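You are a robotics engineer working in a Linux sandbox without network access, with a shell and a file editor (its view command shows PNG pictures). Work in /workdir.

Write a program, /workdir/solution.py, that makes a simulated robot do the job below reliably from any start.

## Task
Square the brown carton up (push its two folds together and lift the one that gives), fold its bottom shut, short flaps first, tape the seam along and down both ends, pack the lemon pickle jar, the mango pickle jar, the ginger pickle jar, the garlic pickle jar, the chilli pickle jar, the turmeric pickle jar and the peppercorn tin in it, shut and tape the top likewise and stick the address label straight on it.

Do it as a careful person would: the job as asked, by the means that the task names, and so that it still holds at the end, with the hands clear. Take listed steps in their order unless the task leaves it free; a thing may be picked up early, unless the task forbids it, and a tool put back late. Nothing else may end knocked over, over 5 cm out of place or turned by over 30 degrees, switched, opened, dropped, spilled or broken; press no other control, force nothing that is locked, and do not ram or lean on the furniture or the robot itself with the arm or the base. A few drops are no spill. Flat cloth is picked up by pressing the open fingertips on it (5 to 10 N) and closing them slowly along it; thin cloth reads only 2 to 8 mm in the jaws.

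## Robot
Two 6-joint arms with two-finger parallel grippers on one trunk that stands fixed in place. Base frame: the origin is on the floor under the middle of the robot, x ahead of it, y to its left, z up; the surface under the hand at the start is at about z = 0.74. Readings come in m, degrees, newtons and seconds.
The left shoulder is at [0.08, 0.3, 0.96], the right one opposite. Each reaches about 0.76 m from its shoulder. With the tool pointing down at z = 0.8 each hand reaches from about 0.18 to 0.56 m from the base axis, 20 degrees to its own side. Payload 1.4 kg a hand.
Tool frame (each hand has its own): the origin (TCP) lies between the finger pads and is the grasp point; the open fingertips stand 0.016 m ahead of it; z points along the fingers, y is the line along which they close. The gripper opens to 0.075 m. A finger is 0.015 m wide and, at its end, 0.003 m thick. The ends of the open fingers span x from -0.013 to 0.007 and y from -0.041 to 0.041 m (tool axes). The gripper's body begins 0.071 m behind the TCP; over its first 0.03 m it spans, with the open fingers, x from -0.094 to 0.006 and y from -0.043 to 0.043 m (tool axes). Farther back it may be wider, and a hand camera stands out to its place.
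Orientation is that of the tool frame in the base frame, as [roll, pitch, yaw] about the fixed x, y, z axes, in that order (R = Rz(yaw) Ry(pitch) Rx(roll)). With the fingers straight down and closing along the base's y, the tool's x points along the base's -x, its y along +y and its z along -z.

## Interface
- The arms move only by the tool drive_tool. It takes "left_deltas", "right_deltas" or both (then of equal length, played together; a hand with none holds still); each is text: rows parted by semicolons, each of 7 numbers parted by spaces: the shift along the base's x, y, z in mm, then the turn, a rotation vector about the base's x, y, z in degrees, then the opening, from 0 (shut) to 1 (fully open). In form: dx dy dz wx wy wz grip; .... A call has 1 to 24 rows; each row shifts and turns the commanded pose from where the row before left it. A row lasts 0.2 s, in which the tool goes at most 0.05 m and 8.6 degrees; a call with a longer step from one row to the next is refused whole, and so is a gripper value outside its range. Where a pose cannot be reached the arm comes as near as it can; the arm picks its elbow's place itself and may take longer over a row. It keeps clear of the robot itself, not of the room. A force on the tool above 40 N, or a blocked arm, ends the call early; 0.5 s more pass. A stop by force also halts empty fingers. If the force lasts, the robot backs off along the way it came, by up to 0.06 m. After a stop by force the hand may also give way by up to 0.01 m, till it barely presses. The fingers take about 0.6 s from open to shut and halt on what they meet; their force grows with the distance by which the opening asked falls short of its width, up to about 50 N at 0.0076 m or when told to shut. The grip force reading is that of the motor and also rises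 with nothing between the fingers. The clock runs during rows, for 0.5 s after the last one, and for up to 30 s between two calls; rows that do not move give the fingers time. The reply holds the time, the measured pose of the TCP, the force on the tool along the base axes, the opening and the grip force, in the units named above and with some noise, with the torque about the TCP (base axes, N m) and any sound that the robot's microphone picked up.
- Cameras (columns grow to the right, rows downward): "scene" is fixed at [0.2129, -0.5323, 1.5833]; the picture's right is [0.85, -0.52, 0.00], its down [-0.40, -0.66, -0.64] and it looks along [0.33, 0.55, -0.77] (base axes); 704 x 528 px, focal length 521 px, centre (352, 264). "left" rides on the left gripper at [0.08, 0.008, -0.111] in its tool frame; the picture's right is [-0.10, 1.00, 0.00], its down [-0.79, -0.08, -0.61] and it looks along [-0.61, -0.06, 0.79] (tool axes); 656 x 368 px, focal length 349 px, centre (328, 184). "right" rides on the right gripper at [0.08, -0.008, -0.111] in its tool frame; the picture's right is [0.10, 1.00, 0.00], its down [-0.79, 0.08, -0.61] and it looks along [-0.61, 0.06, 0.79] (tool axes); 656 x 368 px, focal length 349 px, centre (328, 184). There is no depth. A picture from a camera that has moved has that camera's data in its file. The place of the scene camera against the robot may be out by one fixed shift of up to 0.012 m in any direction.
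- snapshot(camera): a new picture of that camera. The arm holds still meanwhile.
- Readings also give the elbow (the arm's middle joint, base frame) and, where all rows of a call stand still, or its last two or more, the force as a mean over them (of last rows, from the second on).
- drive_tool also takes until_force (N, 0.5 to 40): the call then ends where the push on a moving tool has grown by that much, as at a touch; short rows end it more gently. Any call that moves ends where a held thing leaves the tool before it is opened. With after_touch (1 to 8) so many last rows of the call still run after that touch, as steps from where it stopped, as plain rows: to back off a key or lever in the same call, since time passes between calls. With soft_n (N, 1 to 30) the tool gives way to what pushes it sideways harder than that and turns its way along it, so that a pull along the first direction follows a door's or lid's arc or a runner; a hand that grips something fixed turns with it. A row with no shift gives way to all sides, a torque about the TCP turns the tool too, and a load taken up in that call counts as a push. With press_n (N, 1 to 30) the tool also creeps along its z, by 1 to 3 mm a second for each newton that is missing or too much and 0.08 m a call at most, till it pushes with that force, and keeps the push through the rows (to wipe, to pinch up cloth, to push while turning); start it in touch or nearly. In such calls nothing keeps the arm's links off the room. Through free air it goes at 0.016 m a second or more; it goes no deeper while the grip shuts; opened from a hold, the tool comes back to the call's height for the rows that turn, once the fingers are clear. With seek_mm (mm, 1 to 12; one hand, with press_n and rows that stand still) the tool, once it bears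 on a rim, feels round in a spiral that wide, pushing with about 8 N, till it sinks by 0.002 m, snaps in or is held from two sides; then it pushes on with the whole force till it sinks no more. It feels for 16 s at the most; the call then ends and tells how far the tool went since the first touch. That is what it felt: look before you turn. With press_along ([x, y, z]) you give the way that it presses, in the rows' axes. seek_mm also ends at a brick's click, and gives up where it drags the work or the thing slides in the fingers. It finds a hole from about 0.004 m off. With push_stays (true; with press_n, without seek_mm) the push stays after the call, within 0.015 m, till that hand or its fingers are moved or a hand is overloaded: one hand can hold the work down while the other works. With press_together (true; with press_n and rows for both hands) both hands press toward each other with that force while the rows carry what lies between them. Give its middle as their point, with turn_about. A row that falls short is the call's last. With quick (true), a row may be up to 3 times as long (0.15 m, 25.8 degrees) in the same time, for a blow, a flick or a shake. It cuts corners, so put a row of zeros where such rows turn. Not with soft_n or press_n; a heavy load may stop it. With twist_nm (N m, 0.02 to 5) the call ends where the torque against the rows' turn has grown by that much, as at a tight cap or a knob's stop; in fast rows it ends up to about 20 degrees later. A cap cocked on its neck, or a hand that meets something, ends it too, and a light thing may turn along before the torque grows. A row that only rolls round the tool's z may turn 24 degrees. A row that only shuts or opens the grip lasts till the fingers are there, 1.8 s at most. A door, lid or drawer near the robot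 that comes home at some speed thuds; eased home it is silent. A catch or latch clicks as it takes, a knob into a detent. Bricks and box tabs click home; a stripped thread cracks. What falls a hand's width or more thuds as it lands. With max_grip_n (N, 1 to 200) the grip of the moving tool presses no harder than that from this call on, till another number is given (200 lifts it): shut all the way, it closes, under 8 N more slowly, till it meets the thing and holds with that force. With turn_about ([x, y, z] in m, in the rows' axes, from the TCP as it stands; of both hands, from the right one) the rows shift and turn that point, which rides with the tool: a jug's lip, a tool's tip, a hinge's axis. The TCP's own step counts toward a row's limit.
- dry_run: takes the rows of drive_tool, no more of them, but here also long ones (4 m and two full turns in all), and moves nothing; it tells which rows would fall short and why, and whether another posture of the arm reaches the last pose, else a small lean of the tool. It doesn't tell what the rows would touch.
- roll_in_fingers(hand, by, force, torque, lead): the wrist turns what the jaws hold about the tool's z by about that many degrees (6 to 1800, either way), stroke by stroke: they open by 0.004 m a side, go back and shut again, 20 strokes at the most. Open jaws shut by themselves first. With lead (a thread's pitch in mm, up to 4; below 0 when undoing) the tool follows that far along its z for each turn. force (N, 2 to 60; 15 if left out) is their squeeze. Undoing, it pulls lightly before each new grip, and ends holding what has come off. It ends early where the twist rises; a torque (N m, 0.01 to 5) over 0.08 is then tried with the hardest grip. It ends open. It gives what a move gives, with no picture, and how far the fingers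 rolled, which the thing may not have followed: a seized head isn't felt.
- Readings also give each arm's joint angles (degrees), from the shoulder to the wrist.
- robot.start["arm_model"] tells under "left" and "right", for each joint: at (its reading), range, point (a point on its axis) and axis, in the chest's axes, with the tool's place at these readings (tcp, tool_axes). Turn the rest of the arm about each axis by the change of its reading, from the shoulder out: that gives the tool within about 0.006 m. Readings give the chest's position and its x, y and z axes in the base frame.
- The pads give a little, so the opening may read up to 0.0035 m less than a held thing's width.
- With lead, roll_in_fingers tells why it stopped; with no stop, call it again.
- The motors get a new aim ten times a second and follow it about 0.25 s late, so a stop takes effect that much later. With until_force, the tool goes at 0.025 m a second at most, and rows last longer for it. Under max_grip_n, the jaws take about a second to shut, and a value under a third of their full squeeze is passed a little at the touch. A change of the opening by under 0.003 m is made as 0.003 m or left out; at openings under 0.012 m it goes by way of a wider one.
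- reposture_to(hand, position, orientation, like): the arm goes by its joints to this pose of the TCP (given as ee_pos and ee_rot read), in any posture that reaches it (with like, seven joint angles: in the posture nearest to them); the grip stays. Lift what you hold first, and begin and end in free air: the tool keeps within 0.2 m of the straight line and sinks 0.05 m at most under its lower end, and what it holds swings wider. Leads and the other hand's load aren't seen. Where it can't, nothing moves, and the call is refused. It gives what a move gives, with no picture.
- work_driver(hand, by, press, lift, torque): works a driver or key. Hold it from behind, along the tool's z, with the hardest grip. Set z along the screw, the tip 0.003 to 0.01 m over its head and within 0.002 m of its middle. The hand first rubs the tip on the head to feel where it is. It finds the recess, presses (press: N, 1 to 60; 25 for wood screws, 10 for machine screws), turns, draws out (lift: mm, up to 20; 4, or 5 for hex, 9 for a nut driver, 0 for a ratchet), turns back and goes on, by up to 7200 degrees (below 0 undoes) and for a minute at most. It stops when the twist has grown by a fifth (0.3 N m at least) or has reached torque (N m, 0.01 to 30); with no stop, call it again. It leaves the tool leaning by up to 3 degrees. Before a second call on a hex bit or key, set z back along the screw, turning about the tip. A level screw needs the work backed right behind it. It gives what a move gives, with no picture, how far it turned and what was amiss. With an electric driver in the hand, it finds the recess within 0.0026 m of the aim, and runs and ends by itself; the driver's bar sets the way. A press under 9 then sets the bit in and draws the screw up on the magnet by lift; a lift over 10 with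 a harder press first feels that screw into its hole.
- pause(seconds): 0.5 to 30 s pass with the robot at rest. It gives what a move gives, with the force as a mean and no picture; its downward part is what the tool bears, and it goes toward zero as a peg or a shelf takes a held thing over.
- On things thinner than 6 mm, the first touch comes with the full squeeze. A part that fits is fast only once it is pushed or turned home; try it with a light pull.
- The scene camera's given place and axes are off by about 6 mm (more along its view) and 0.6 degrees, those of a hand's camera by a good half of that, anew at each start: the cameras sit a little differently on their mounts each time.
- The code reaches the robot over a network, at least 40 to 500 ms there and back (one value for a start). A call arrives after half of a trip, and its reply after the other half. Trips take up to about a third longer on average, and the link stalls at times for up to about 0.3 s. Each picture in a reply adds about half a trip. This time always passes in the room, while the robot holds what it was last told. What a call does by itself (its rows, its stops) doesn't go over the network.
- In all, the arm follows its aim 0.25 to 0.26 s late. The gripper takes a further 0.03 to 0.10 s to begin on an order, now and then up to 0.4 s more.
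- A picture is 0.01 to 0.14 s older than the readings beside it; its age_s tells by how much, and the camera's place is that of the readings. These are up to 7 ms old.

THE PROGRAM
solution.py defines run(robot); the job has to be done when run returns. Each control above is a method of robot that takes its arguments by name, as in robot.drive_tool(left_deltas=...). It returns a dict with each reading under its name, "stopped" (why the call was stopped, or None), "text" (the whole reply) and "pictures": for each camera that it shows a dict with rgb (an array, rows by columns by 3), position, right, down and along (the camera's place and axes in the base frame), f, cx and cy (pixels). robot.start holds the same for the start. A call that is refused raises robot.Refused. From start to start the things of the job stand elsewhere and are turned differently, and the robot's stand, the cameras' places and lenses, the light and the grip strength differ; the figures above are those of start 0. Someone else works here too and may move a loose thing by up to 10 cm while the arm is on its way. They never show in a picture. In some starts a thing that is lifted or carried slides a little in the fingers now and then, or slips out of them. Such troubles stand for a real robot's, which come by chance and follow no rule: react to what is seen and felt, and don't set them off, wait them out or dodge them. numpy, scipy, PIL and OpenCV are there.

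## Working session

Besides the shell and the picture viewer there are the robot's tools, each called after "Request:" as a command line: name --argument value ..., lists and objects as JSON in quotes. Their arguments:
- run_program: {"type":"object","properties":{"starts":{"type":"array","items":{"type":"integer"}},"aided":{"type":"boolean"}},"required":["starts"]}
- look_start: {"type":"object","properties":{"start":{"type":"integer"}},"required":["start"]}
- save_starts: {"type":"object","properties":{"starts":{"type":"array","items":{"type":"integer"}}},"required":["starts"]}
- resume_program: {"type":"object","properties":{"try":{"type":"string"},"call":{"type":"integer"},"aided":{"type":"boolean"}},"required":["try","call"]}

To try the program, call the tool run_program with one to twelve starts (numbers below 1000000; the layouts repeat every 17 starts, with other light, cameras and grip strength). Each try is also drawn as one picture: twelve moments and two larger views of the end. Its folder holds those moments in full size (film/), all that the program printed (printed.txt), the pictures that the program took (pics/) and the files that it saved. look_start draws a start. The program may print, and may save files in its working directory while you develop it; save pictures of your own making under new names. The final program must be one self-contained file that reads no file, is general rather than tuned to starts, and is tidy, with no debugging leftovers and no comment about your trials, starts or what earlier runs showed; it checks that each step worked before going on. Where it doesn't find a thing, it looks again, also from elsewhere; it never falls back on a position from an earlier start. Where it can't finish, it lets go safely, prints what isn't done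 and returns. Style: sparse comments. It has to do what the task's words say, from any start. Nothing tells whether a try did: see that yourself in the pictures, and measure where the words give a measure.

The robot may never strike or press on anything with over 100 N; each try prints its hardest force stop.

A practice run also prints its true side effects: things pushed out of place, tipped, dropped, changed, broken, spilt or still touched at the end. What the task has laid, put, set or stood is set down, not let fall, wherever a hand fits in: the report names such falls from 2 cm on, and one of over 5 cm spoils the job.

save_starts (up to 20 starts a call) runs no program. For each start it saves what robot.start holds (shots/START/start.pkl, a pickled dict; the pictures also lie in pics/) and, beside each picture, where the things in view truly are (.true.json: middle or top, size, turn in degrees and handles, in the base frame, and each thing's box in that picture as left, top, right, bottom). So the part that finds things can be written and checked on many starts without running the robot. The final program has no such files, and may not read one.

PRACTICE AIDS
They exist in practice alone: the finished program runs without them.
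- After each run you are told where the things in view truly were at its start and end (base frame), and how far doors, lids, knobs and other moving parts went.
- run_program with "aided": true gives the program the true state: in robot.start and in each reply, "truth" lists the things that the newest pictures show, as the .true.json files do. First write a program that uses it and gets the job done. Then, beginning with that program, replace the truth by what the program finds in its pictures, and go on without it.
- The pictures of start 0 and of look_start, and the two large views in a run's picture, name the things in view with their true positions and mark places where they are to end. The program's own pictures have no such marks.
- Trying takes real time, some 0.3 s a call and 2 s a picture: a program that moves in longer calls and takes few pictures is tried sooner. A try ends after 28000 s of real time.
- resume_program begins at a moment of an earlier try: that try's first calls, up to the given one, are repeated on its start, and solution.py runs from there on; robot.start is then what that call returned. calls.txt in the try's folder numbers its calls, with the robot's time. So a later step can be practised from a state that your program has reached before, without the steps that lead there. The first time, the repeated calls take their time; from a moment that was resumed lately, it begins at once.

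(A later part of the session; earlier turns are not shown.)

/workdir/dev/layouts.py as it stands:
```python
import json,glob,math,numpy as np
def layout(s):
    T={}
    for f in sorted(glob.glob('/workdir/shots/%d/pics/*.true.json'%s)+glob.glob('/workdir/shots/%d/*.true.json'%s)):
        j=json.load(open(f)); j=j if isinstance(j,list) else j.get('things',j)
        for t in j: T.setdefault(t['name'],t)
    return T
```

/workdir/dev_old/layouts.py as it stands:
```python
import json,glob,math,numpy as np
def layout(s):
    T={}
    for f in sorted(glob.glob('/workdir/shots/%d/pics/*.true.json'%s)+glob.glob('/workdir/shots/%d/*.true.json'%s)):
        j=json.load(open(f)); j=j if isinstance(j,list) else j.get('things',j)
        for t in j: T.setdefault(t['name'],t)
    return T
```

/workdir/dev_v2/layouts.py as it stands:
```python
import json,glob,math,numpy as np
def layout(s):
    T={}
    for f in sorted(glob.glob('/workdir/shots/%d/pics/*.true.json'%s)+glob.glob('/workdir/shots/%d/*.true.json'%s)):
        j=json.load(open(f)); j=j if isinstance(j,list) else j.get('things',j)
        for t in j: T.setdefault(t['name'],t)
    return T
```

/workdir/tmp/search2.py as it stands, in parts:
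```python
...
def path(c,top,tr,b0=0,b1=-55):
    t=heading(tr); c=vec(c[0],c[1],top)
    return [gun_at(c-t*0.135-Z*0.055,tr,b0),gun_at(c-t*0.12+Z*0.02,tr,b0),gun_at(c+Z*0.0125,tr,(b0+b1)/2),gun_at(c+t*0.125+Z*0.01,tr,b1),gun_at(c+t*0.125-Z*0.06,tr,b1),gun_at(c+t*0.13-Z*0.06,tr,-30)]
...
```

```bash
cd /workdir; for n in 015 016 019 029 035; do echo "#### $n"; grep -v '^import\|^from' runs/${n}_start6/solution.py; done
```

```text
#### 015
def run(robot):
    g=Rig(Spy(robot))
    g.place(L,g.pose[L]); g.place(R,g.pose[R])
    for (a,b) in (((0.376,0.186),(0.30,0.50)),):
        p=Pose((*a,0.795),down(0)); q=Pose((*b,0.797),down(20))
        g.swing({L:p.shifted((0,0,0.1))},grip={L:1}); g.go({L:p},speed=0.12,rest=1); show(g,'jar',[L]); g.jaws({L:0},max_grip_n=20); show(g,'held',[L])
        g.go({L:[p.shifted((0,0,0.12)),q.shifted((0,0,0.12))]},rest=2); show(g,'carry',[L]); g.go({L:q},speed=0.1,rest=1); g.jaws({L:1},max_grip_n=200); g.go({L:q.shifted((0,0,0.12))})
    rr=rot(X,25)@down(); tipr=vec(-0.003,-0.0375,0.016)
    atr=lambda p: Pose(vec(*p)-rr@tipr,rr)
    x=0.43
    rl=rot(X,-35)@down()
    g.swing({L:tip_pose((x,0.155,0.86),rl),R:atr((x,-0.26,0.86))},grip={L:0,R:1})
    g.go({L:tip_pose((x,0.155,0.735),rl),R:atr((x,-0.26,0.735))},speed=0.1,rest=2); show(g,'touch')
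    p={L:g.pose[L],R:g.pose[R]}
    p[L].p[1]=tip_pose((x,0.142,0.74),rl).p[1]; p[R].p[1]=atr((x,-0.236,0.74)).p[1]
    tipl=p[L]@vec(-0.003,0,0.016)
    def at(th,F,lean):
        t=math.radians(th)
        d=unit(vec(0,0.22+0.16*math.cos(t),-0.16*math.sin(t)))
        pl=p[L].turned(rot(X,35-lean),tipl)
        pr=p[R].shifted((0,0.16*(1-math.cos(t)),0.16*math.sin(t)))
        return loaded(L,pl,(0,-F*d[1],-3)),loaded(R,pr,F*d)
    def arc(a,b,F,la,lb):
        n=max(2,int(abs(b-a)/4))
        w=[at(a+(b-a)*(i+1)/n,F,la+(lb-la)*(i+1)/n) for i in range(n)]
        g.go({L:[x[0] for x in w],R:[x[1] for x in w]},rest=3,speed=0.08); show(g,'th%d F%d'%(b,F)); g.look(L); print(cart(g.robot)[:120])
    arc(0,0,3,35,35); arc(0,0,12,35,35)
    save(g,'touch',p=p)
    arc(0,10,12,35,35); g.look(R); arc(10,10,18,35,35); g.look(R)
    arc(10,30,12,35,35); g.look('scene')
    save(g,'30',p=p)
#### 016
def run(robot):
    g,m=load(Rig,robot,'015_start6','30'); p=m['p']
    tipl=p[L]@vec(-0.003,0,0.016)
    def at(th,F,lean):
        t=math.radians(th)
        d=unit(vec(0,0.22+0.16*math.cos(t),-0.16*math.sin(t)))
        pl=p[L].turned(rot(X,35-lean),tipl)
        pr=p[R].shifted((0,0.16*(1-math.cos(t)),0.16*math.sin(t)))
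        return loaded(L,pl,(0,-F*d[1],-3)),loaded(R,pr,F*d)
    def arc(a,b,F,la,lb):
        n=max(2,int(abs(b-a)/4))
        w=[at(a+(b-a)*(i+1)/n,F,la+(lb-la)*(i+1)/n) for i in range(n)]
        g.go({L:[x[0] for x in w],R:[x[1] for x in w]},rest=3,speed=0.08); show(g,'th%d F%d'%(b,F)); g.look(L); print(cart(g.robot)[:120])
    arc(30,45,8,35,35); g.look(R)
    arc(45,60,5,35,40); g.look(R)
    arc(60,80,4,40,45); g.look(R); g.look('scene')
    save(g,'80',p=p)
    arc(80,105,4,45,50); g.look(R); g.look('scene')
    save(g,'105',p=p)
    arc(105,80,0,50,50); arc(80,55,0,50,50); g.look('scene')
    g.call('pause',seconds=5); g.look(L); print('released',cart(g.robot)[:170])
#### 019
def run(robot):
    g,m=load(Rig,robot,'016_start6','80'); p=m['p']
    tipr=p[R]@vec(-0.003,-0.0375,0.016)
    def at(th,lean,press):
        t=math.radians(th); r=0.16
        return p[R].turned(rot(Y,-25*(25-lean)/20)@rot(X,lean-25),tipr).shifted((0,r*(1-math.cos(t)),r*math.sin(t)-press))
    def arc(a,b,la,lb,press):
        n=max(2,int(abs(b-a)/4))
        g.go({R:[at(a+(b-a)*(i+1)/n,la+(lb-la)*(i+1)/n,press) for i in range(n)]},rest=2,speed=0.12); show(g,'th%d'%b,[R]); ang(g,'th%d'%b)
    arc(80,100,25,5,0.006); g.look(R)
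    g.go({L:[g.aim[L].shifted((0,0.03,0.12)),g.aim[L].shifted((-0.05,0.12,0.22))]})
    ang(g,'left off')
    save(g,'100',p=p)
    arc(100,125,5,5,0.006); arc(125,145,5,5,0.004); g.look(R)
    save(g,'145',p=p)
    arc(145,100,5,5,-0.005)
    g.go({R:g.aim[R].shifted((0,-0.1,0.04))}); ang(g,'free')
    g.call('pause',seconds=10); ang(g,'rest')
#### 029
def run(robot):
    g=Job(Spy(robot,61))
    g.place(L,g.pose[L]); g.place(R,tip_pose(vec(0.3,-0.45,0.9),down(0,10)))
    bx(g,'start'); f=true_box(g.robot)
    tube=Pose(f.p,rot(Z,bearing(f.r[:,2])))
    g.blocks={'box':(tube,vec(0.13,0.115,0.085))}
    spot=Pose((0.42,-0.0,0.916),rot(Z,115))
    a,b,c=tipped(tube,spot,bend=22)
    print([round(ik(L,p)[1]) for p in [a]+b+c])
    back=a.shifted(vec(-0.05,-0.05,0.005))
    g.travel({L:back},grip={L:0.9}); bx(g,'back')
    g.go({L:a},speed=0.1,rest=1); bx(g,'at')
    g.go({L:b[0]},grip={L:0},speed=0.03,rest=2); bx(g,'shut')
    g.go({L:b[1:]},speed=0.12,turn=25,rest=1); bx(g,'up')
    g.go({L:c},speed=0.08,turn=25,rest=1); bx(g,'down'); save(g,'down')
    g.jaws({L:0.4}); g.go({L:c[-1].shifted(-0.06*c[-1].r[:,2])}); bx(g,'free'); save(g,'up')
    box=rim_now(g); print(box)
    g.blocks={'box':(box,vec(0.115,0.085,0.085))}
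    A=(-30,-10,10,25,40,70,100,125,140); P={}
    for h in (L,R):
        out=X*SIDE[h]
        steps=[(flap_frame(box,out,a)@vec(0,0.06,0.008),panels(box,(max(a,0),max(a,0),0,0))+[beyond(box.p,box.r@-out)]) for a in A]
        P[h]=choose(h,steps)
        P[h]=[loaded(h,p,-flap_frame(box,out,a).r[:,2]*np.clip(a*0.06,0,2.5)) for p,a in zip(P[h],A)]
    g.travel({h:P[h][0].shifted(box.r@X*SIDE[h]*0.02) for h in P},grip={L:0,R:0}); bx(g,'far')
    save(g,'far')
    for k,a in enumerate(A):
        g.go({h:P[h][k] for h in P},speed=0.08,rest=1); bx(g,'fold %d'%a); print('   F',np.round(g.force[L],1),np.round(g.force[R],1),[np.round((g.pose[h].p-g.aim[h].p)*1000) for h in P])
    save(g,'in')
    g.go({h:P[h][3].shifted(Z*0.01) for h in (L,R)},speed=0.1); bx(g,'free'); bx(g,'free'); save(g,'short')
#### 035
def run(robot):
    g=Job(Spy(robot,125))
    g.place(L,g.pose[L]); g.place(R,g.pose[R])
    box=rim_now(g); bx(g,'start')
    g.go({h:eased(h,g.aim[h].shifted(0.08*Z),15) for h in (L,R)})
    g.blocks={'box':(box,vec(0.115,0.085,0.085))}
    g.travel({R:tip_pose(vec(0.33,-0.27,0.95),down(20,20))})
    tube=Pose((0.45,-0.05,0.82))
    a=tipped(tube,box,bend=22)[2][-1]; spot=Pose((0.455,-0.045,0.916),rot(Z,127)); b=tipped(tube,spot,bend=22)[2][-1]
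    g.travel({L:a.shifted(-0.03*a.r[:,2]+0.06*Z)},grip={L:0.6}); g.go({L:a},speed=0.08,rest=1); g.jaws({L:0}); bx(g,'held')
    g.go({L:[a.shifted(0.018*Z),b.shifted(0.018*Z),b]},speed=0.06,rest=1); g.jaws({L:0.5}); g.go({L:b.shifted(-0.04*b.r[:,2]+0.07*Z)}); bx(g,'moved')
    g.jaws({L:0}); save(g,'moved')
    box=rim_now(g); g.blocks={'box':(box,vec(0.115,0.085,0.085))}
    flaps={}; seam=bearing(box.r[:,0])
    for h,axes in ((L,hand_axes(seam+155,55,0)),(R,down(seam-78,36))):
        out=-Y*SIDE[h]; along=np.sign(flap_frame(box,out,0).r[:,0]@box.r[:,0])*0.02
        flaps[h]=(out,lambda a,along=along:vec(along,0.064,0.005),lambda a,axes=axes:axes)
        print(describe(box,Pose((0,0,0),axes)))
        g.travel({h:eased(h,tip_pose(flap_frame(box,out,0)@vec(along,0.064,0.03),axes),14)})
    bx(g,'far'); save(g,'far')
    def rep(aim,now,push):
        bx(g,'fold %d'%aim); print('    ',[(round(now[h]),round(push[h],1),np.round(box.inv()@g.tip(h),3)[1:].tolist(),np.round(box.r.T@g.force[h])[1:].tolist()) for h in (L,R)])
    print(g.fold(box,flaps,-14,90,lambda a:np.interp(a,(0,12,90),(0,8,6)),report=rep))
    save(g,'in')
    g.go({h:[eased(h,tip_pose(flap_frame(box,o,a)@s(a),x(a)),14) for a in (70,45,25)] for h,(o,s,x) in flaps.items()},speed=0.1); bx(g,'free'); save(g,'long')
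```

```bash
cd /workdir; grep -n -A22 'def tipped' dev_v2/box.py; for n in 030 036 040 042 066 ; do echo "#### $n"; grep -v '^import\|^from' runs/${n}_start6/solution.py; done
```

```text
9:def tipped(tube, spot, n=9, bend=26.0, skew=48.0):
10-    """The left tool's poses that stand the lying tube (x along its axis) on its far end at the spot."""
11-    hinge = vec(-WALL / 2, 0.03, HALF_W - 0.002)
12-    flat = Pose(hinge + vec(-0.058, 0, 0), tool_axes(heading(-skew), heading(90 - skew)))
13-    bent = flat.turned(rot(Y, bend), hinge)
14-    y0, y1 = bearing(tube.r[:, 0]), bearing(spot.r[:, 0]) - 90
15-    out = []
16-    for t in np.linspace(0, 1, n + 1):
17-        a = math.radians(90 * t)
18-        p = tube.p + (spot.p - tube.p) * t
19-        p[2] = TABLE + (FLAP + WALL / 2) * math.sin(a) + HALF_W * math.cos(a) + (0.012 if t else 0)
20-        last = Pose(p, rot(Z, y0 + (y1 - y0) * t) @ rot(Y, 90 * t))
21-        out.append(last @ bent)
22-    last = last.shifted(-0.014 * Z)
23-    return tube @ flat.turned(rot(Y, bend)), out, [last @ bent, last @ flat]
24-
25-
26-def on_flap(box, out, angle, reach, along=0.0, off=0.003):
27-    """A point on a flap's outer face; `out` is its wall's normal in the box's frame, whose origin is the rim's middle."""
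28-    out = np.asarray(out, float)
29-    a = math.radians(angle)
30-    hinge = out * (HALF_L - 0.002) - 0.004 * Z if out[0] else out * (HALF_W - 0.002)
31-    return box @ (hinge + reach * (Z * math.cos(a) - out * math.sin(a)) + off * (out * math.cos(a) + Z * math.sin(a)) + along * np.abs(np.cross(Z, out)))
#### 030
def run(robot):
    g,_=load(Job,robot,'029_start6','up')
    show(g); print(g.aim[L])
    box=rim_now(g); print(box); bx(g,'start')
    p=g.aim[L]; g.go({L:p.shifted(-0.03*p.r[:,2]+0.05*Z)},speed=0.1); bx(g,'clear')
    g.blocks={'box':(box,vec(0.115,0.085,0.085))}
    A=(-30,-10,10,25,40,70,100,125,140); P={}
    for h in (L,R):
        out=X*SIDE[h]
        steps=[(flap_frame(box,out,a)@vec(0,0.06,0.008),panels(box,(max(a,0),max(a,0),0,0))+[beyond(box.p,box.r@-out)]) for a in A]
        P[h]=choose(h,steps); print([describe(box,p) for p in P[h]])
        P[h]=[loaded(h,p,-flap_frame(box,out,a).r[:,2]*np.clip(a*0.06,0,2.5)) for p,a in zip(P[h],A)]
    g.jaws({L:0,R:0})
    for h in P:
        g.travel({h:P[h][0].shifted(box.r@X*SIDE[h]*0.02)}); bx(g,'far')
    save(g,'far')
    for k,a in enumerate(A):
        g.go({h:P[h][k] for h in P},speed=0.08,rest=1); bx(g,'fold %d'%a); print('   F',np.round(g.force[L],1),np.round(g.force[R],1),[np.round((g.pose[h].p-g.aim[h].p)*1000) for h in P])
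    save(g,'in')
    g.go({h:P[h][3].shifted(Z*0.01) for h in (L,R)},speed=0.1); bx(g,'free'); bx(g,'free'); save(g,'short')
#### 036
def run(robot):
    g,_=load(Job,robot,'035_start6','moved')
    box=rim_now(g); g.blocks={'box':(box,vec(0.115,0.085,0.085))}
    P={}
    A=((60,0.07,30),(90,0.06,28),(110,0.06,26),(135,0.054,20),(163,0.05,13))
    for h in (L,R):
        out=X*SIDE[h]
        P[h]=[loaded(h,eased(h,tip_pose(flap_frame(box,out,a)@vec(0,r,0.005),down(bearing(box.r@-out),ln)),14),-flap_frame(box,out,a).r[:,2]*np.clip((a-80)*0.08,0,6)) for a,r,ln in A]
        print([round(ik(h,p)[1]) for p in P[h]])
    g.blocks={'a%d'%i:b for i,b in enumerate(panels(box,(90,90,0,0)))}
    for h in P: g.travel({h:P[h][0]},grip={h:0})
    for k in range(3):
        g.go({h:P[h][1:] for h in P},speed=0.1,rest=1+8*(k==1)); bx(g,'in')
        g.go({h:P[h][-2::-1] for h in P},speed=0.15); bx(g,'free')
    save(g,'short')
    box=rim_now(g)
    flaps={}; seam=bearing(box.r[:,0])
    for h,axes in ((L,hand_axes(seam+155,55,0)),(R,down(seam-78,36))):
        out=-Y*SIDE[h]; along=np.sign(flap_frame(box,out,0).r[:,0]@box.r[:,0])*0.02
        flaps[h]=(out,lambda a,along=along:vec(along,0.064,0.005),lambda a,axes=axes:axes)
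        g.travel({h:eased(h,tip_pose(flap_frame(box,out,0)@vec(along,0.064,0.03),axes),14)})
    bx(g,'far'); save(g,'far')
    def rep(aim,now,push):
        bx(g,'fold %d'%aim); print('    ',[(round(now[h]),round(push[h],1),np.round(box.inv()@g.tip(h),3)[1:].tolist(),np.round(box.r.T@g.force[h])[1:].tolist()) for h in (L,R)])
    print(g.fold(box,flaps,-14,90,lambda a:np.interp(a,(0,12,90),(0,8,6)),report=rep))
    save(g,'in')
    g.go({h:[eased(h,tip_pose(flap_frame(box,o,a)@s(a),x(a)),14) for a in (70,45,25)] for h,(o,s,x) in flaps.items()},speed=0.1); bx(g,'free'); save(g,'long')
#### 040
def run(robot):
    g,_=load(Job,robot,'036_start6','far')
    box=rim_now(g)
    flaps={}; seam=bearing(box.r[:,0])
    for h,axes in ((L,hand_axes(seam+150,55,0)),(R,down(seam-78,48))):
        out=-Y*SIDE[h]; along=np.sign(flap_frame(box,out,0).r[:,0]@box.r[:,0])*0.02
        flaps[h]=(out,along,lambda a,axes=axes:axes)
    def on(h,a,r,off=0.004,F=0):
        o,s,x=flaps[h]; n=flap_frame(box,o,a).r[:,2]
        return loaded(h,eased(h,tip_pose(flap_frame(box,o,a)@vec(s,r,off),x(a)),14),-F*unit(n+0.5*Z))
    g.go({h:on(h,0,0.068,0.02) for h in flaps},speed=0.1,rest=1)
    def rep(aim,now,push):
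        print('    ',round(aim),[(round(now[h]),round(push[h],1)) for h in (L,R)])
    print(g.fold(box,flaps,60,lambda a:np.interp(a,(0,12,90),(0,9,8)),report=rep)); bx(g,'sym')
    keep=dict(g.aim)
    for h in (R,L):
        g.go({h:[on(h,72,0.06,F=9),on(h,90,0.056,F=11)]},speed=0.06,rest=5); bx(g,'shut')
        g.go({h:on(h,58,0.062,F=3)},speed=0.08)
    g.go({h:[on(h,58,0.062,F=1),on(h,40,0.066,0.01),on(h,10,0.09,0.01)] for h in flaps},speed=0.1); bx(g,'free')
    box=rim_now(g); seam=bearing(box.r[:,0]); g.blocks={'a%d'%i:b for i,b in enumerate(panels(box,(90,90,48,48)))}
    G=Pose((0.34,-0.387,0.769)); N=grasp(0.015,0,0,deep=0.008)
    g.travel({R:(G@N).shifted((0,0,0.08))},grip={R:1})
    hold=tip_pose(box@vec(0.075,0,0.002),down(seam+180,30))
    g.travel({L:hold.shifted(0.08*Z)},grip={L:1}); bx(g,'over'); save(g,'over',box=box); print(box.inv()@g.tip(L)); g.look(L)
    hold=hold.shifted((g.aim[L].p-g.pose[L].p)*(1,1,0))
    g.go({L:[hold.shifted(0.035*Z),loaded(L,hold.shifted(0.015*Z),-8*Z),loaded(L,hold,-18*Z)]},speed=0.05,rest=2); bx(g,'hold'); print(box.inv()@g.tip(L)); g.look(L)
    save(g,'hold',box=box)
    g.go({R:G@N},rest=2); g.jaws({R:0})
    G2=Pose((0.40,-0.45,0.769),rot(Z,55))
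    g.go({R:[(G@N).shifted((0,0,0.03)),(G2@N).shifted((0,0,0.03))]},speed=0.12,rest=1)
    g.go({R:[(G2@N).shifted((0,0,0.003))]},speed=0.06,rest=2)
    g.jaws({R:0.7}); g.go({R:(G2@N).shifted((0,0,0.07))})
    V=grasp(0.05,20,1,deep=0.008)
    g.swing({R:(G2@V).shifted((0,0,0.07))}); g.look('scene'); t=g.robot.seen.get('red tape gun')
    G2=Pose(t['handles'][0],rot(Z,t['yaw']))
    g.go({R:G2@V},rest=2); g.jaws({R:0}); show(g,'shut',[R])
    g.go({R:(G2@V).shifted((0,0,0.16))},speed=0.1,rest=1)
    box=rim_now(g); seam=bearing(box.r[:,0])
    T=gun_command(gun_at(box@vec(-0.17,0,-0.04),seam,0))
    g.swing({R:[T.shifted(vec(0,-0.06,0.04)),T]}); gs(g,'upright',box,(R,'scene'))
    save(g,'upright',box=box)
#### 042
def run(robot):
    g,m=load(Job,robot,'040_start6','hold')
    g.call('pause',seconds=0.5); show(g,'0',[L])
    g.go({L:g.aim[L]},rest=1); show(g,'still',[L])
    g.go({L:g.aim[L]},grip={L:0.6},rest=3); show(g,'narrow',[L]); bx(g,'hold')
    G=Pose((0.34,-0.387,0.769)); N=grasp(0.015,0,0,deep=0.008)
    g.go({R:G@N},rest=2); g.jaws({R:0})
    G2=Pose((0.40,-0.45,0.769),rot(Z,55))
    g.go({R:[(G@N).shifted((0,0,0.03)),(G2@N).shifted((0,0,0.03))]},speed=0.12,rest=1)
    g.go({R:[(G2@N).shifted((0,0,0.003))]},speed=0.06,rest=2)
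    g.jaws({R:0.7}); g.go({R:(G2@N).shifted((0,0,0.07))})
    V=grasp(0.05,20,1,deep=0.008)
    g.swing({R:(G2@V).shifted((0,0,0.07))}); g.look('scene'); t=g.robot.seen.get('red tape gun'); print(t['handles'],t['yaw'])
    G2=Pose(t['handles'][0],rot(Z,t['yaw']))
    g.go({R:G2@V},rest=2); g.jaws({R:0}); show(g,'shut',[R]); g.look(R)
    g.go({R:(G2@V).shifted((0,0,0.16))},speed=0.1,rest=1); show(g,'lift')
    box=rim_now(g); seam=bearing(box.r[:,0])
    T=gun_command(gun_at(box@vec(-0.17,0,-0.04),seam,0))
    g.swing({R:[T.shifted(vec(0,-0.06,0.04)),T]}); gs(g,'upright',box); show(g,'up')
    save(g,'upright',box=box)
#### 066
def run(robot):
    g,m=load(Job,robot,'055_start6','taped'); box=m['box']; goal=Pose((0.46,-0.06,box.p[2]),rot(Z,146))
    def note(t):
        g.look('scene'); f=true_box(g.robot); b=goal; up=b.r.T@f.r[:,2]
        print('#%d'%g.robot.n,'c',np.round(f.p,3),'turn %.0f'%math.degrees(math.atan2(up[0],-up[2])),'y',np.round(b.r.T@f.r[:,1],2),*[np.round(f.inv()@t[h]*1000) for h in (L,R)],'z %.3f %.3f'%(t[L][2],t[R][2]),'F %.0f %.0f'%tuple(g.force[h]@b.r[:,1] for h in (L,R)))
    g.note=note
    base=g.stand_on_end(box,goal); bx(g,'end'); f=true_box(g.robot); print(np.round(base.inv()@(f@(-0.048*Z)),3), base@(0.048*Z))
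    g.blocks={'box':(base@Pose(0.088*Z),vec(0.11,0.08,0.088))}
    g.go({h:g.aim[h].shifted(-0.03*g.aim[h].r[:,2]) for h in (L,R)})
    g.travel({L:Pose((0.33,0.27,0.98),down(-10))})
    g.set_upright(base,Pose((0.47,-0.06,0),rot(Z,146))); bx(g,'up'); del g.note; save(g,'upright')
```

```bash
cd /workdir; for n in 068 071 072 073 074 075 076 ; do echo "#### $n"; grep -v '^import\|^from' runs/${n}_start6/solution.py; done
```

```text
#### 068
def run(robot):
    g,m=load(Job,robot,'066_start6','upright'); g.held={}
    g.blocks={}; box=rim_now(g); g.blocks={'box':(box.shifted(-0.008*Z),vec(0.11,0.08,0.088))}
    g.travel({R:Pose((0.2,-0.55,0.98),down(-60))})
    goal=Pose((0.375,0.05,box.p[2]),rot(Z,143)); g.shift(box,goal); box=rim_now(g); print(box.p,bearing(box.r[:,0]))
    jars={'lemon':vec(0.26,0.24,.81),'garlic':vec(0.402,0.403,.81),'chilli':vec(0.566,0.22,.81),'ginger':vec(0.609,0.344,.81),'turmeric':vec(0.604,0.131,.81),'peppercorn':vec(0.643,0.263,.792)}
    def truth(name):
        for c in (L,'scene'):
            g.look(c)
            for n,t in g.robot.seen.items():
                if n.startswith(name): return vec(*t['centre']),t['tilt']
        return vec(0,0,0),-1
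    def grab(name,top,leans,deep):
        for k in range(4):
            g.blocks['it']=jar_block(top)
            ways=jar_grips(L,top,list(jars.values()),[bb],leans,deep)
            if not ways or ways[0][0]<0.3: return top,None
            s,pose=ways[0]; above=pose.shifted(0.035*Z-0.01*pose.r[:,2])
            g.travel({L:above},grip={L:1}); bias=g.settle(L,above,1)
            c,_=truth(name); new=c*vec(1,1,0)+top*Z
            if np.linalg.norm(new-top)>0.004: print('  moved',new-top); top=new; continue
            g.go({L:pose.shifted(bias)},speed=0.08); g.jaws({L:0},max_grip_n=30); at=g.pose[L]; g.look(L)
            g.go({L:g.aim[L].shifted(0.02*Z)},speed=0.08,rest=1)
            print(name,'score %.2f lean %.0f w%.4f'%(s,math.degrees(math.acos(-pose.r[2,2])),g.width[L]))
            if g.width[L]>0.035: del g.blocks['it']; return top,at
            g.go({L:above},grip={L:1})
    for name,(sx,sy,lean,cam) in zip(list(jars),SLOTS[:5]+SLOTS[6:]):
        top=jars.pop(name); bb=(box.shifted(-0.008*Z),vec(0.11,0.08,0.088)); deep=-0.005 if name=='peppercorn' else 0.004
        g.blocks={'box':bb,**{k:jar_block(v) for k,v in jars.items()}}
        top,at=grab(name,top,(lean,),deep)
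        if at is None:
            top,at=grab(name,top,(0,20,35,50),0.004)
            new=vec(0.5,0.31,top[2]); spin=rot(Z,bearing(new-vec(0.06,0.3,0))-bearing(-at.r[:,0]))
            end=at.turned(spin,top).shifted(new-top); g.held={L:np.array([[0,0,0.01,0.03],[0.02*at.r[2,0]*-1,0,0.035,0.03]])}
            g.go({L:g.aim[L].shifted(0.07*Z)}); g.travel({L:end.shifted(0.09*Z)}); g.held={}
            bias=g.settle(L,end.shifted(0.015*Z),1); g.go({L:end.shifted(bias-0.002*Z)},speed=0.05,rest=1); g.jaws({L:1}); g.go({L:g.aim[L].shifted(0.04*Z-0.01*end.r[:,2])})
            c,tl=truth(name); print('  staged',np.round((c-new)[:2]*1000),tl)
            top,at=grab(name,c*vec(1,1,0)+top*Z,(lean,),deep)
        drop=at.p[2]-TABLE; g.held={L:moved(Pose(r=at.r.T),np.array([[0,0,-0.015,0.027],[0,0,0.02-drop,0.03]]))}
        g.go({L:g.aim[L].shifted(0.07*Z-0.03*unit((top-vec(0.06,0.3,0))*vec(1,1,0)))})
        r=down(bearing(-box.r@cam),lean); P=lambda x,y,z:Pose(box@vec(x,y,0)*vec(1,1,0)+Z*(z+drop),r)
        ins=(0.85*sx,0.7*sy)
        g.travel({L:P(*ins,0.94)}); g.look(L); g.go({L:P(*ins,0.85)},speed=0.12)
        bias=g.settle(L,P(sx,sy,0.832)); c,tl=truth(name); print('  hover',np.round((box.inv()@c)[:2]*1000-vec(sx,sy)*1000),tl)
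        g.go({L:P(sx,sy,max(FLOOR,0.814-drop-0.01*(lean>0))).shifted(bias)},speed=0.06,rest=1); z=g.pose[L].p[2]-drop
        g.jaws({L:(g.width[L]+0.011)/0.075}); g.held={}; g.go({L:[P(sx,sy,0.79).shifted(bias),P(*ins,0.83),P(*ins,0.89)]},speed=0.12)
        c,tl=truth(name); box=rim_now(g); print('  placed',np.round((box.inv()@c)[:2]*1000-vec(sx,sy)*1000),tl,'z cmd %.3f ->%.3f'%(z,c[2]),'box',box.p[:2],'%.1f'%bearing(box.r[:,0]))
    g.look(L); g.shift(box,Pose((0.47,-0.06,box.p[2]),rot(Z,146))); bx(g,'shifted'); save(g,'packed')
#### 071
def run(robot):
    g,m=load(Job,robot,'068_start6','packed'); g.held={}
    box=rim_now(g); seam=bearing(box.r[:,0]); print(box.p,seam)
    g.blocks={'box':(box.shifted(-0.008*Z),vec(0.11,0.08,0.088))}
    def lb(a,r=0.06,off=0.004,F=0):
        f=flap_frame(box,X,a)
        return loaded(L,tip_pose(f@vec(0,r,off)-0.012*box.r[:,1],down(seam+180,62)),-F*f.r[:,2])
    rR=down(seam-90,12); pad=vec(-0.003,0.0385,0.016); pad[1]*=-np.sign((box.r.T@rR)[0,1])
    def ra(a,r=0.066,off=0.004,F=0):
        f=flap_frame(box,-X,a)
        return loaded(R,eased(R,Pose(f@vec(0,r,off)+0.04*box.r[:,1]-rR@pad,rR),8),-F*f.r[:,2])
    g.travel({L:lb(0,off=0.03),R:ra(0,0.11,0.03)},grip={L:0,R:1})
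    g.go({L:lb(0,off=0.01),R:ra(0,0.062,0.02)},speed=0.1); bx(g,'ready'); print(box.inv()@g.tip(L),box.inv()@(g.pose[R]@pad))
    bias=np.zeros(3)
    for a,b in ((20,12),(45,30),(75,50),(101,70),(101,78),(101,80)):
        g.go({L:lb(a,0.06-a*0.0001,F=4),R:ra(b,0.069,F=4).shifted(bias)},speed=0.08); bx(g,'%d %d'%(a,b))
        miss=ra(b,0.069).p-g.pose[R].p; print('   ',box.r.T@miss)
        bias+=0.6*miss*vec(1,1,0)
    g.go({R:[ra(93,0.069,F=4).shifted(bias*0.7),ra(100,0.069,F=10).shifted(bias*0.5)]},speed=0.08,rest=1); bx(g,'A'); print(box.inv()@g.tip(L),box.inv()@g.tip(R)); g.look(R)
    g.go({L:[lb(80,0.05,0.01),lb(60,0.04,0.04)]},speed=0.1); bx(g,'L off'); print(box.inv()@g.tip(R))
    save(g,'pressed',box=box)
    def on(h,a,r=0.062,off=0.004,F=0):
        o,s,x={L:(-Y,0.055,hand_axes(seam+140,60,-20)),R:(Y,-0.03,down(seam-78,48))}[h]; f=flap_frame(box,o,a)
        return loaded(h,eased(h,tip_pose(f@vec(0,r,off)+s*box.r[:,0],x),14),-F*unit(f.r[:,2]+0.3*Z))
    g.blocks={'a%d'%i:b for i,b in enumerate(panels(box,(90,90,0,0)))}
    g.travel({L:on(L,0,off=0.025)}); bx(g,'far ready')
    for a,F in ((10,6),(30,8),(50,8),(70,9),(90,14)):
        g.go({L:on(L,a,F=F)},speed=0.08,rest=1); bx(g,'far %d'%a)
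    g.go({R:g.pose[R].shifted(0.1*Z-0.02*rR[:,2])},speed=0.12); bx(g,'R off')
    g.blocks={'a%d'%i:b for i,b in enumerate(panels(box,(90,90,0,90)))}
    g.travel({R:on(R,0,off=0.025)},grip={R:0})
    for a,F in ((10,6),(30,8),(50,8),(70,9),(90,11)):
        g.go({R:on(R,a,F=F)},speed=0.08,rest=1); bx(g,'near %d'%a)
    g.go({h:[on(h,58,F=2),on(h,40,0.066,0.01),on(h,10,0.09,0.01)] for h in (L,R)},speed=0.1); bx(g,'off')
    save(g,'long',box=box)
#### 072
def run(robot):
    g,m=load(Job,robot,'071_start6','pressed'); g.held={}; box=m['box']; seam=bearing(box.r[:,0])
    S={L:(-Y,0.045,hand_axes(seam+135,60,-20)),R:(Y,-0.03,down(seam-78,48))}
    flaps={h:(o,s*np.sign(flap_frame(box,o,0).r[:,0]@box.r[:,0]),lambda a,x=x:x) for h,(o,s,x) in S.items()}
    def on(h,a,r=0.062,off=0.004,F=0):
        o,s,x=S[h]; f=flap_frame(box,o,a)
        return loaded(h,eased(h,tip_pose(f@vec(0,r,off)+s*box.r[:,0],x),14),-F*unit(f.r[:,2]+0.5*Z))
    def rep(aim,now,push):
        bx(g,'%d %s'%(aim,[(round(now[h]),round(push[h],1),np.round(box.inv()@g.tip(h),3).tolist()) for h in now]))
    force=lambda a:np.interp(a,(0,12,90),(0,9,8))
    g.blocks={'a%d'%i:b for i,b in enumerate(panels(box,(90,90,0,0)))}
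    g.travel({L:on(L,0,0.07,0.025)})
    print(g.fold(box,{L:flaps[L]},62,force,report=rep))
    g.go({L:[on(L,72,0.06,F=9),on(L,90,0.056,F=14)]},speed=0.06,rest=2); bx(g,'shut')
    g.go({R:g.pose[R].shifted(0.1*Z-0.02*g.pose[R].r[:,2])},speed=0.12); bx(g,'R off')
    save(g,'far',box=box)
    g.blocks={'a%d'%i:b for i,b in enumerate(panels(box,(90,90,0,90)))}
    g.travel({R:on(R,0,0.07,0.025)},grip={R:0})
    print(g.fold(box,{R:flaps[R]},62,force,report=rep))
    g.go({R:[on(R,72,0.06,F=9),on(R,90,0.056,F=11)]},speed=0.06,rest=2); bx(g,'shut')
    g.go({h:[on(h,58,F=2),on(h,40,0.066,0.01),on(h,10,0.09,0.01)] for h in (L,R)},speed=0.1); bx(g,'off')
    save(g,'long',box=box)
#### 073
def run(robot):
    g,m=load(Job,robot,'072_start6','long'); g.held={}
    box=rim_now(g); seam=bearing(box.r[:,0]); g.blocks={'a%d'%i:b for i,b in enumerate(panels(box,(90,90,48,48)))}
    t=g.robot.truth.get('red tape gun'); G2=Pose((0.40,-0.45,0.769),rot(Z,50)); V=grasp(0.05,20,1,deep=0.008)
    g.blocks['gun']=(G2@Pose((0.09,0,0)),vec(0.16,0.07,0.03))
    g.travel({R:(G2@V).shifted(0.07*Z)},grip={R:1}); g.look(R); g.look('scene'); t=g.robot.seen['red tape gun']; print(t['handles'],t['yaw'])
    G2=Pose(t['handles'][0],rot(Z,t['yaw']))
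    g.hold_seam(box); bx(g,'hold'); g.look(L)
    g.go({R:G2@V},rest=2); g.jaws({R:0},max_grip_n=200); g.look(R)
    g.go({R:(G2@V).shifted((0,0,0.16))},speed=0.1,rest=1)
    box=rim_now(g); seam=bearing(box.r[:,0])
    T=gun_command(gun_at(box@vec(-0.17,0,0.0),seam,0))
    g.swing({R:[T.shifted(vec(0,-0.06,0.04)),T]}); save(g,'upright',box=box)
    def note(tag,at):
        if tag=='view': g.look(L); g.look(R); bx(g,'')
        else: print(tag,np.round(at*1000),np.round(box.r.T@g.force[R]))
    g.tape(box,note)
    g.swing({R:[T.shifted(vec(0,-0.06,0.05)),(G2@V).shifted((0,0,0.16))]}); g.go({R:(G2@V).shifted((0,0,0.03))},speed=0.1); g.go({R:(G2@V).shifted((0,0,0.006))},speed=0.05,rest=2)
    g.jaws({R:0.7}); g.go({R:(G2@V).shifted((0,0,0.1))}); box=rim_now(g); seam=bearing(box.r[:,0])
    g.blocks={'box':(box.shifted(-0.048*Z),vec(0.11,0.08,0.048))}
    g.travel({L:tip_pose(box@vec(0.12,0,0.03),down(seam+180,15))},grip={L:1}); g.look(L)
    save(g,'taped',box=box)
#### 074
def run(robot):
    g,m=load(Job,robot,'073_start6','upright'); g.held={}; box=m['box']; seam=bearing(box.r[:,0]); T=g.aim[R]
    G2=Pose((0.396,-0.456,0.769),rot(Z,50)); V=grasp(0.05,20,1,deep=0.008)
    def note(tag,at):
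        if tag=='view': g.look(L); bx(g,'')
        else: print(tag,np.round(at*1000),np.round(box.r.T@g.force[R]))
    g.tape(box,note)
    g.swing({R:[T.shifted(vec(0,-0.06,0.05)),(G2@V).shifted((0,0,0.16))]}); g.go({R:(G2@V).shifted((0,0,0.03))},speed=0.1); g.go({R:(G2@V).shifted((0,0,0.006))},speed=0.05,rest=2)
    g.jaws({R:0.7}); g.go({R:(G2@V).shifted((0,0,0.1))}); box=rim_now(g); seam=bearing(box.r[:,0])
    g.blocks={'box':(box.shifted(-0.048*Z),vec(0.11,0.08,0.048))}
    g.travel({L:tip_pose(box@vec(0.12,0,0.03),down(seam+180,15))},grip={L:1}); g.look(L)
    save(g,'taped',box=box)
#### 075
def ax(d,inc): 
    z=heading(d)*math.cos(math.radians(inc))-Z*math.sin(math.radians(inc)); return tool_axes(z,-heading(d+90))
def lab(g,tag,cams=('scene',)):
    for c in cams:
        g.look(c); t=g.robot.seen.get('address label'); print(tag,c,t and (t['centre'],t['yaw'],t['tilt'],t['foot_top_z']),np.round(g.tip(R),3),np.round(g.force[R]),g.width[R])
def run(robot):
    g,m=load(Job,robot,'074_start6','taped'); g.held={}; box=m['box']; seam=bearing(box.r[:,0])
    G2=Pose((0.396,-0.456,0.769),rot(Z,44)); g.blocks['gun']=(G2@Pose((0.09,0,0)),vec(0.16,0.07,0.03)); g.blocks['feeder']=(Pose((0.676,-0.31,0.777)),vec(0.06,0.06,0.04))
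    c=vec(0.65,-0.31,0.815); d=0; u=heading(d); P=tip_pose(c-0.039*u,ax(d,28))
    g.travel({L:Pose((0.33,0.25,0.98),down(0)),R:P.shifted(-0.05*u+0.02*Z)},grip={R:0.5})
    bias=g.settle(R,P.shifted(-0.04*u)); lab(g,'before',(R,'scene'))
    g.go({R:P.shifted(bias)},speed=0.05,rest=1); lab(g,'at',(R,))
    g.jaws({R:0}); lab(g,'shut',(R,)); save(g,'shut',box=box)
    for k in (0.02,0.05,0.09,0.13):
        g.go({R:P.shifted(bias-k*u+0.35*k*Z)},speed=0.05,rest=1); lab(g,'pull %.2f'%k)
    g.go({R:g.aim[R].shifted(0.06*Z)}); lab(g,'up',(R,'scene'))
    g.held={R:np.array([[x,0,z,0.03] for x in (-0.02,0.02) for z in (0.04,0.09)])}
    Q=tip_pose(box@vec(0.039,0.034,0.09),ax(seam+180,20))
    g.travel({R:Q}); lab(g,'over',(R,'scene')); save(g,'over',box=box)
#### 076
def ax(d,inc): 
    z=heading(d)*math.cos(math.radians(inc))-Z*math.sin(math.radians(inc)); return tool_axes(z,-heading(d+90))
def run(robot):
    g,m=load(Job,robot,'075_start6','over'); g.held={}; box=m['box']; seam=bearing(box.r[:,0])
    def lab(tag,cams=('scene',)):
        for c in cams:
            g.look(c); t=g.robot.seen.get('address label'); print(tag,c[0],t and (np.round(1000*(box.inv()@vec(*t['centre']))),round(wrap(t['yaw']-90-seam,180)),t['tilt'],t['foot_top_z']),np.round(1000*(box.inv()@g.tip(R))),np.round(box.r.T@g.force[R]))
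    Q=lambda x,z,inc=20:tip_pose(box@vec(x,0.034,z),ax(seam+180,inc))
    bias=g.settle(R,Q(0.022,0.075)); lab('hover')
    for x,z in ((0.022,0.055),(0.03,0.04),(0.036,0.025),(0.04,0.008)):
        g.go({R:Q(x,z).shifted(bias)},speed=0.05); lab('lay')
    lab('laid',(R,)); save(g,'laid',box=box)
    g.go({R:Q(0.04,0.014).shifted(bias)},grip={R:0.2},speed=0.03,rest=3); lab('open',(R,))
    for x in (0.055,0.075,0.11):
        g.go({R:Q(x,0.014).shifted(bias)},speed=0.04); lab('back')
    g.go({R:Q(0.11,0.08)}); lab('free',(R,'scene')); save(g,'free',box=box)
```

View /workdir/start0/pics/000_scene.png

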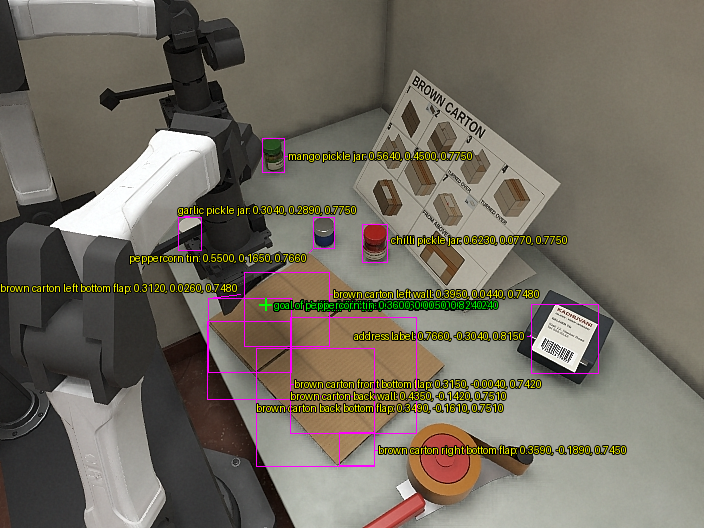

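```bash
cd /workdir/dev; cat > ../tmp/lay.py <<'E'
import sys; sys.path.insert(0,'/workdir/dev')
from layouts import *
names=set()
for s in range(17):
    T=layout(s); names|=set(T)
    f=T.get('brown carton front bottom flap'); c=T.get('brown carton')
    j=' '.join('%s(%.2f,%.2f)'%(n[:3],*T[n]['centre'][:2]) for n in T if 'jar' in n or 'tin' in n)
    g=T.get('red tape gun'); l=T.get('address label')
    print(s,'C',c and (c['centre'][:2],round(c['yaw']+180)),'G',g and g['handles'][0][:2],'Lb',l and (l['centre'][:2],round(l['yaw'])),j)
print(sorted(names))
import json
T=layout(6)
for n in ('brown carton','brown carton front bottom flap','brown carton left wall','red tape gun','address label'): print(T.get(n))
E
python ../tmp/lay.py; ls /workdir/runs | tail -12; cat ../tmp/v1.py; cat ../tmp/v5.py
```

```text
0 C ([0.401, 0.014], 102) G None Lb ([0.766, -0.304], -66) lem(0.31,0.20) man(0.56,0.45) gin(0.43,0.45) gar(0.30,0.29) chi(0.62,0.08) tur(0.41,0.33) pep(0.55,0.17)
1 C ([0.396, -0.011], 80) G None Lb ([0.649, -0.354], -66) lem(0.50,0.16) man(0.27,0.21) gin(0.39,0.18) gar(0.51,0.30) chi(0.58,0.09) tur(0.62,0.30) pep(0.58,-0.01)
2 C ([0.435, -0.07], 90) G None Lb ([0.65, -0.41], -90) lem(0.32,0.13) man(0.48,0.28) gin(0.45,0.10) gar(0.39,0.27) chi(0.43,0.18) tur(0.30,0.25) pep(0.54,0.17)
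3 C ([0.365, 0.053], 123) G None Lb ([0.667, -0.34], -90) lem(0.65,-0.01) man(0.33,0.28) gin(0.42,0.24) gar(0.45,0.38) chi(0.62,0.29) tur(0.54,0.20) pep(0.65,0.20)
4 C ([0.45, -0.048], 83) G None Lb ([0.739, -0.323], -100) lem(0.28,0.25) man(0.30,0.14) gin(0.43,0.20) gar(0.32,0.38) chi(0.54,0.16) tur(0.53,0.28) pep(0.40,0.28)
5 C ([0.403, 0.038], 111) G None Lb ([0.678, -0.339], -119) lem(0.44,0.30) man(0.35,0.23) gin(0.30,0.37) gar(0.65,0.29) chi(0.47,0.21) tur(0.40,0.41) pep(0.62,0.14)
6 C ([0.435, 0.03], 90) G None Lb ([0.65, -0.31], -90) lem(0.26,0.24) man(0.38,0.19) gin(0.61,0.34) gar(0.40,0.40) chi(0.56,0.22) tur(0.60,0.13) pep(0.64,0.26)
7 C ([0.354, 0.014], 83) G None Lb ([0.686, -0.374], -72) lem(0.32,0.18) man(0.22,0.18) gin(0.57,0.34) gar(0.32,0.27) chi(0.58,0.05) tur(0.42,0.22) pep(0.56,-0.06)
8 C ([0.375, -0.027], 119) G None Lb ([0.654, -0.331], -82) lem(0.34,0.36) man(0.38,0.25) gin(0.58,0.09) gar(0.42,0.15) chi(0.26,0.14) tur(0.44,0.41) pep(0.46,0.30)
9 C ([0.435, 0.03], 90) G None Lb ([0.65, -0.31], -90) lem(0.30,0.19) man(0.59,0.23) gin(0.50,0.22) gar(0.53,0.39) chi(0.62,0.02) tur(0.49,0.30) pep(0.64,-0.09)
10 C ([0.448, -0.029], 85) G None Lb ([0.72, -0.395], -77) lem(0.44,0.16) man(0.49,0.28) gin(0.44,0.37) gar(0.34,0.13) chi(0.60,0.27) tur(0.58,0.19) pep(0.69,0.25)
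11 C None G [0.34, -0.437] Lb ([0.646, -0.319], -100) lem(0.31,0.19) man(0.40,0.37) gin(0.48,0.36) gar(0.61,0.12) chi(0.64,-0.01) tur(0.67,0.31) pep(0.47,0.23)
12 C ([0.449, -0.054], 97) G None Lb ([0.778, -0.341], -95) lem(0.32,0.13) man(0.46,0.35) gin(0.50,0.27) gar(0.57,0.15) chi(0.62,0.28) tur(0.67,0.08) pep(0.43,0.13)
13 C ([0.43, 0.059], 92) G None Lb ([0.7, -0.26], -90) lem(0.36,0.25) man(0.55,0.42) gin(0.49,0.27) gar(0.61,0.16) chi(0.61,0.02) tur(0.64,0.37) pep(0.69,0.14)
14 C ([0.385, 0.06], 121) G None Lb ([0.679, -0.308], -76) lem(0.44,0.26) man(0.44,0.37) gin(0.33,0.24) gar(0.57,0.39) chi(0.54,0.31) tur(0.30,0.32) pep(0.58,0.08)
15 C ([0.438, 0.056], 108) G None Lb ([0.671, -0.297], -123) lem(0.32,0.24) man(0.39,0.39) gin(0.48,0.23) gar(0.51,0.38) chi(0.41,0.48) tur(0.59,0.30) pep(0.65,0.03)
16 C ([0.485, 0.03], 90) G None Lb ([0.7, -0.31], -90) lem(0.61,0.38) man(0.66,0.27) gin(0.66,0.15) gar(0.40,0.39) chi(0.47,0.22) tur(0.37,0.19) pep(0.65,-0.04)
['address label', 'brown carton', 'brown carton back bottom flap', 'brown carton back wall', 'brown carton front bottom flap', 'brown carton front top flap', 'brown carton inside', 'brown carton left bottom flap', 'brown carton left top flap', 'brown carton left wall', 'brown carton right bottom flap', 'brown carton right wall', 'chilli pickle jar', 'garlic pickle jar', 'ginger pickle jar', 'lemon coaster', 'lemon half', 'lemon pickle jar', 'mango pickle jar', 'peppercorn tin', 'red tape gun', 'slatted press cage', 'turmeric pickle jar']
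{'name': 'brown carton', 'centre': [0.435, 0.03, 0.742], 'size': [0.22, 0.096, 0.004], 'yaw': -90.0, 'tilt': 0, 'foot_top_z': [0.74, 0.743], 'box': [72, 130, 219, 158]}
{'name': 'brown carton front bottom flap', 'centre': [0.346, 0.03, 0.742], 'handles': [[0.314, 0.066, 0.742]], 'moves': 'turns', 'axis': [0.0, 1.0, 0.0], 'pivot': [0.387, 0.03, 0.742], 'now': 0.0, 'shut_open': [90.0, 0.0], 'box': [0, 60, 212, 156]}
{'name': 'brown carton left wall', 'centre': [0.435, 0.06, 0.748], 'moves': 'turns', 'axis': [-1.0, 0.0, 0.0], 'pivot': [0.435, -0.02, 0.749], 'now': 2.0, 'shut_open': [90.0, 0.0], 'box': [77, 135, 220, 218]}
None
{'name': 'address label', 'centre': [0.65, -0.31, 0.815], 'size': [0.076, 0.114, 0.0], 'yaw': -90.0, 'tilt': 0, 'foot_top_z': [0.814, 0.816], 'box': [0, 349, 31, 368]}
077_start17
077_start18
077_start22
077_start28
077_start31
077_start33
078_start17
079_start18
079_start22
079_start28
079_start31
079_start33
import sys,glob,time,json,pickle,os
sys.path.insert(0,'/workdir/dev');sys.path.insert(0,'/workdir/tmp')
from sight import *
from layouts import layout
from PIL import Image
from mont import mont
np.set_printoptions(precision=4,suppress=True,linewidth=170)
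def log(run):
    out=[];f=open('/workdir/runs/%s/log.pkl'%run,'rb')
    while True:
        try: out.append(pickle.load(f))
        except EOFError: return out
def shot(path):
    path=path.replace('.png','');j=json.load(open(path+'.json'));j['rgb']=np.array(Image.open(path+'.png').convert('RGB'));return j
def views(run):
    out=[];last=None;k=0
    fs=sorted(f for f in glob.glob('/workdir/runs/%s/pics/*.png'%run) if '/000_' not in f)
    for n,name,a,r in log(run):
        if 'clock' in r: last=r
        if name=='snapshot':
            s=shot(fs[k]);k+=1;h=a['camera'];Q={x:joints_from_reading(x,last[x+'_joint angles']) for x in (L,R)}
            c=View(h,s,Q.get(h));c.truth={t['name']:t for t in r.get('truth',[])};c.file=fs[k-1];c.n=n;c.rgb=s['rgb']
            if h!='scene': c.hide_fingers(last[h+'_width'])
            for x in (L,R):
                if x!=h: c.hide(all_balls(x,fk(x,Q[x]),last[x+'_width']))
            out.append(c)
    return out
RUNS=(('078_start17',0),('079_start18',1),('079_start22',5),('079_start28',11),('079_start31',14),('079_start33',16))
def tops(s): return {n:np.array([*t['centre'][:2],t['foot_top_z'][1]]) for n,t in layout(s).items() if 'jar' in n or ' tin' in n}
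from v1 import *
from eyes import *
def ortho(c,F,x0,x1,y0,y1,res=0.0005,grid=0.02):
    from PIL import ImageDraw
    P=plane(x0,x1,y0,y1,0,res).transpose(1,0,2)[::-1];im=Image.fromarray((255*(sample(c.rgb,c.project(F@P))/255.)**0.7).astype(np.uint8));d=ImageDraw.Draw(im,'RGBA')
    for x in np.arange(np.ceil(x0/grid)*grid,x1,grid): d.line([((x-x0)/res,0),((x-x0)/res,im.height)],fill=(0,255,255,90));d.text(((x-x0)/res,0),'%d'%round(x*1000),fill=(0,0,255,255))
    for y in np.arange(np.ceil(y0/grid)*grid,y1,grid): d.line([(0,(y1-y)/res),(im.width,(y1-y)/res)],fill=(0,255,255,90));d.text((0,(y1-y)/res),'%d'%round(y*1000),fill=(0,0,255,255))
    return im
def balanced(vs):
    cast={h:np.median([c for c in (v.table_colour() for v in vs if v.name==h) if c is not None],0) for h in {v.name for v in vs}}
    for c in vs: c.balance(cast[c.name])
    return vs
if __name__=='__main__':
  keep={}
  for run,s in RUNS:
    vs=balanced(views(run));t=time.time();errors,lenses,spots,misses,flat=calibrate(vs);T=tops(s);TT=layout(s)
    for c in vs: TT.update(c.truth)
    c=TT.get('brown carton')
    print(run,'%.1fs'%(time.time()-t),np.round(errors[L][:6],1),np.round(errors[R][:6],1),'miss',np.round(np.percentile([m for n,m in misses],[50,80,90,100]),1),len(misses))
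    print('   ',[np.round((spots[n]-T[n])[:2]*1000).astype(int).tolist() if n in spots else None for n in GOODS],np.round(flat-vec(*c['centre'][:2],c['yaw']+180),3),'reel','reel' in spots and np.round(spots['reel']-TT['red tape gun']['handles'][0],3))
    keep[run]=(errors,lenses,TT)
  pickle.dump(keep,open('/workdir/tmp/keep.pkl','wb'))
```

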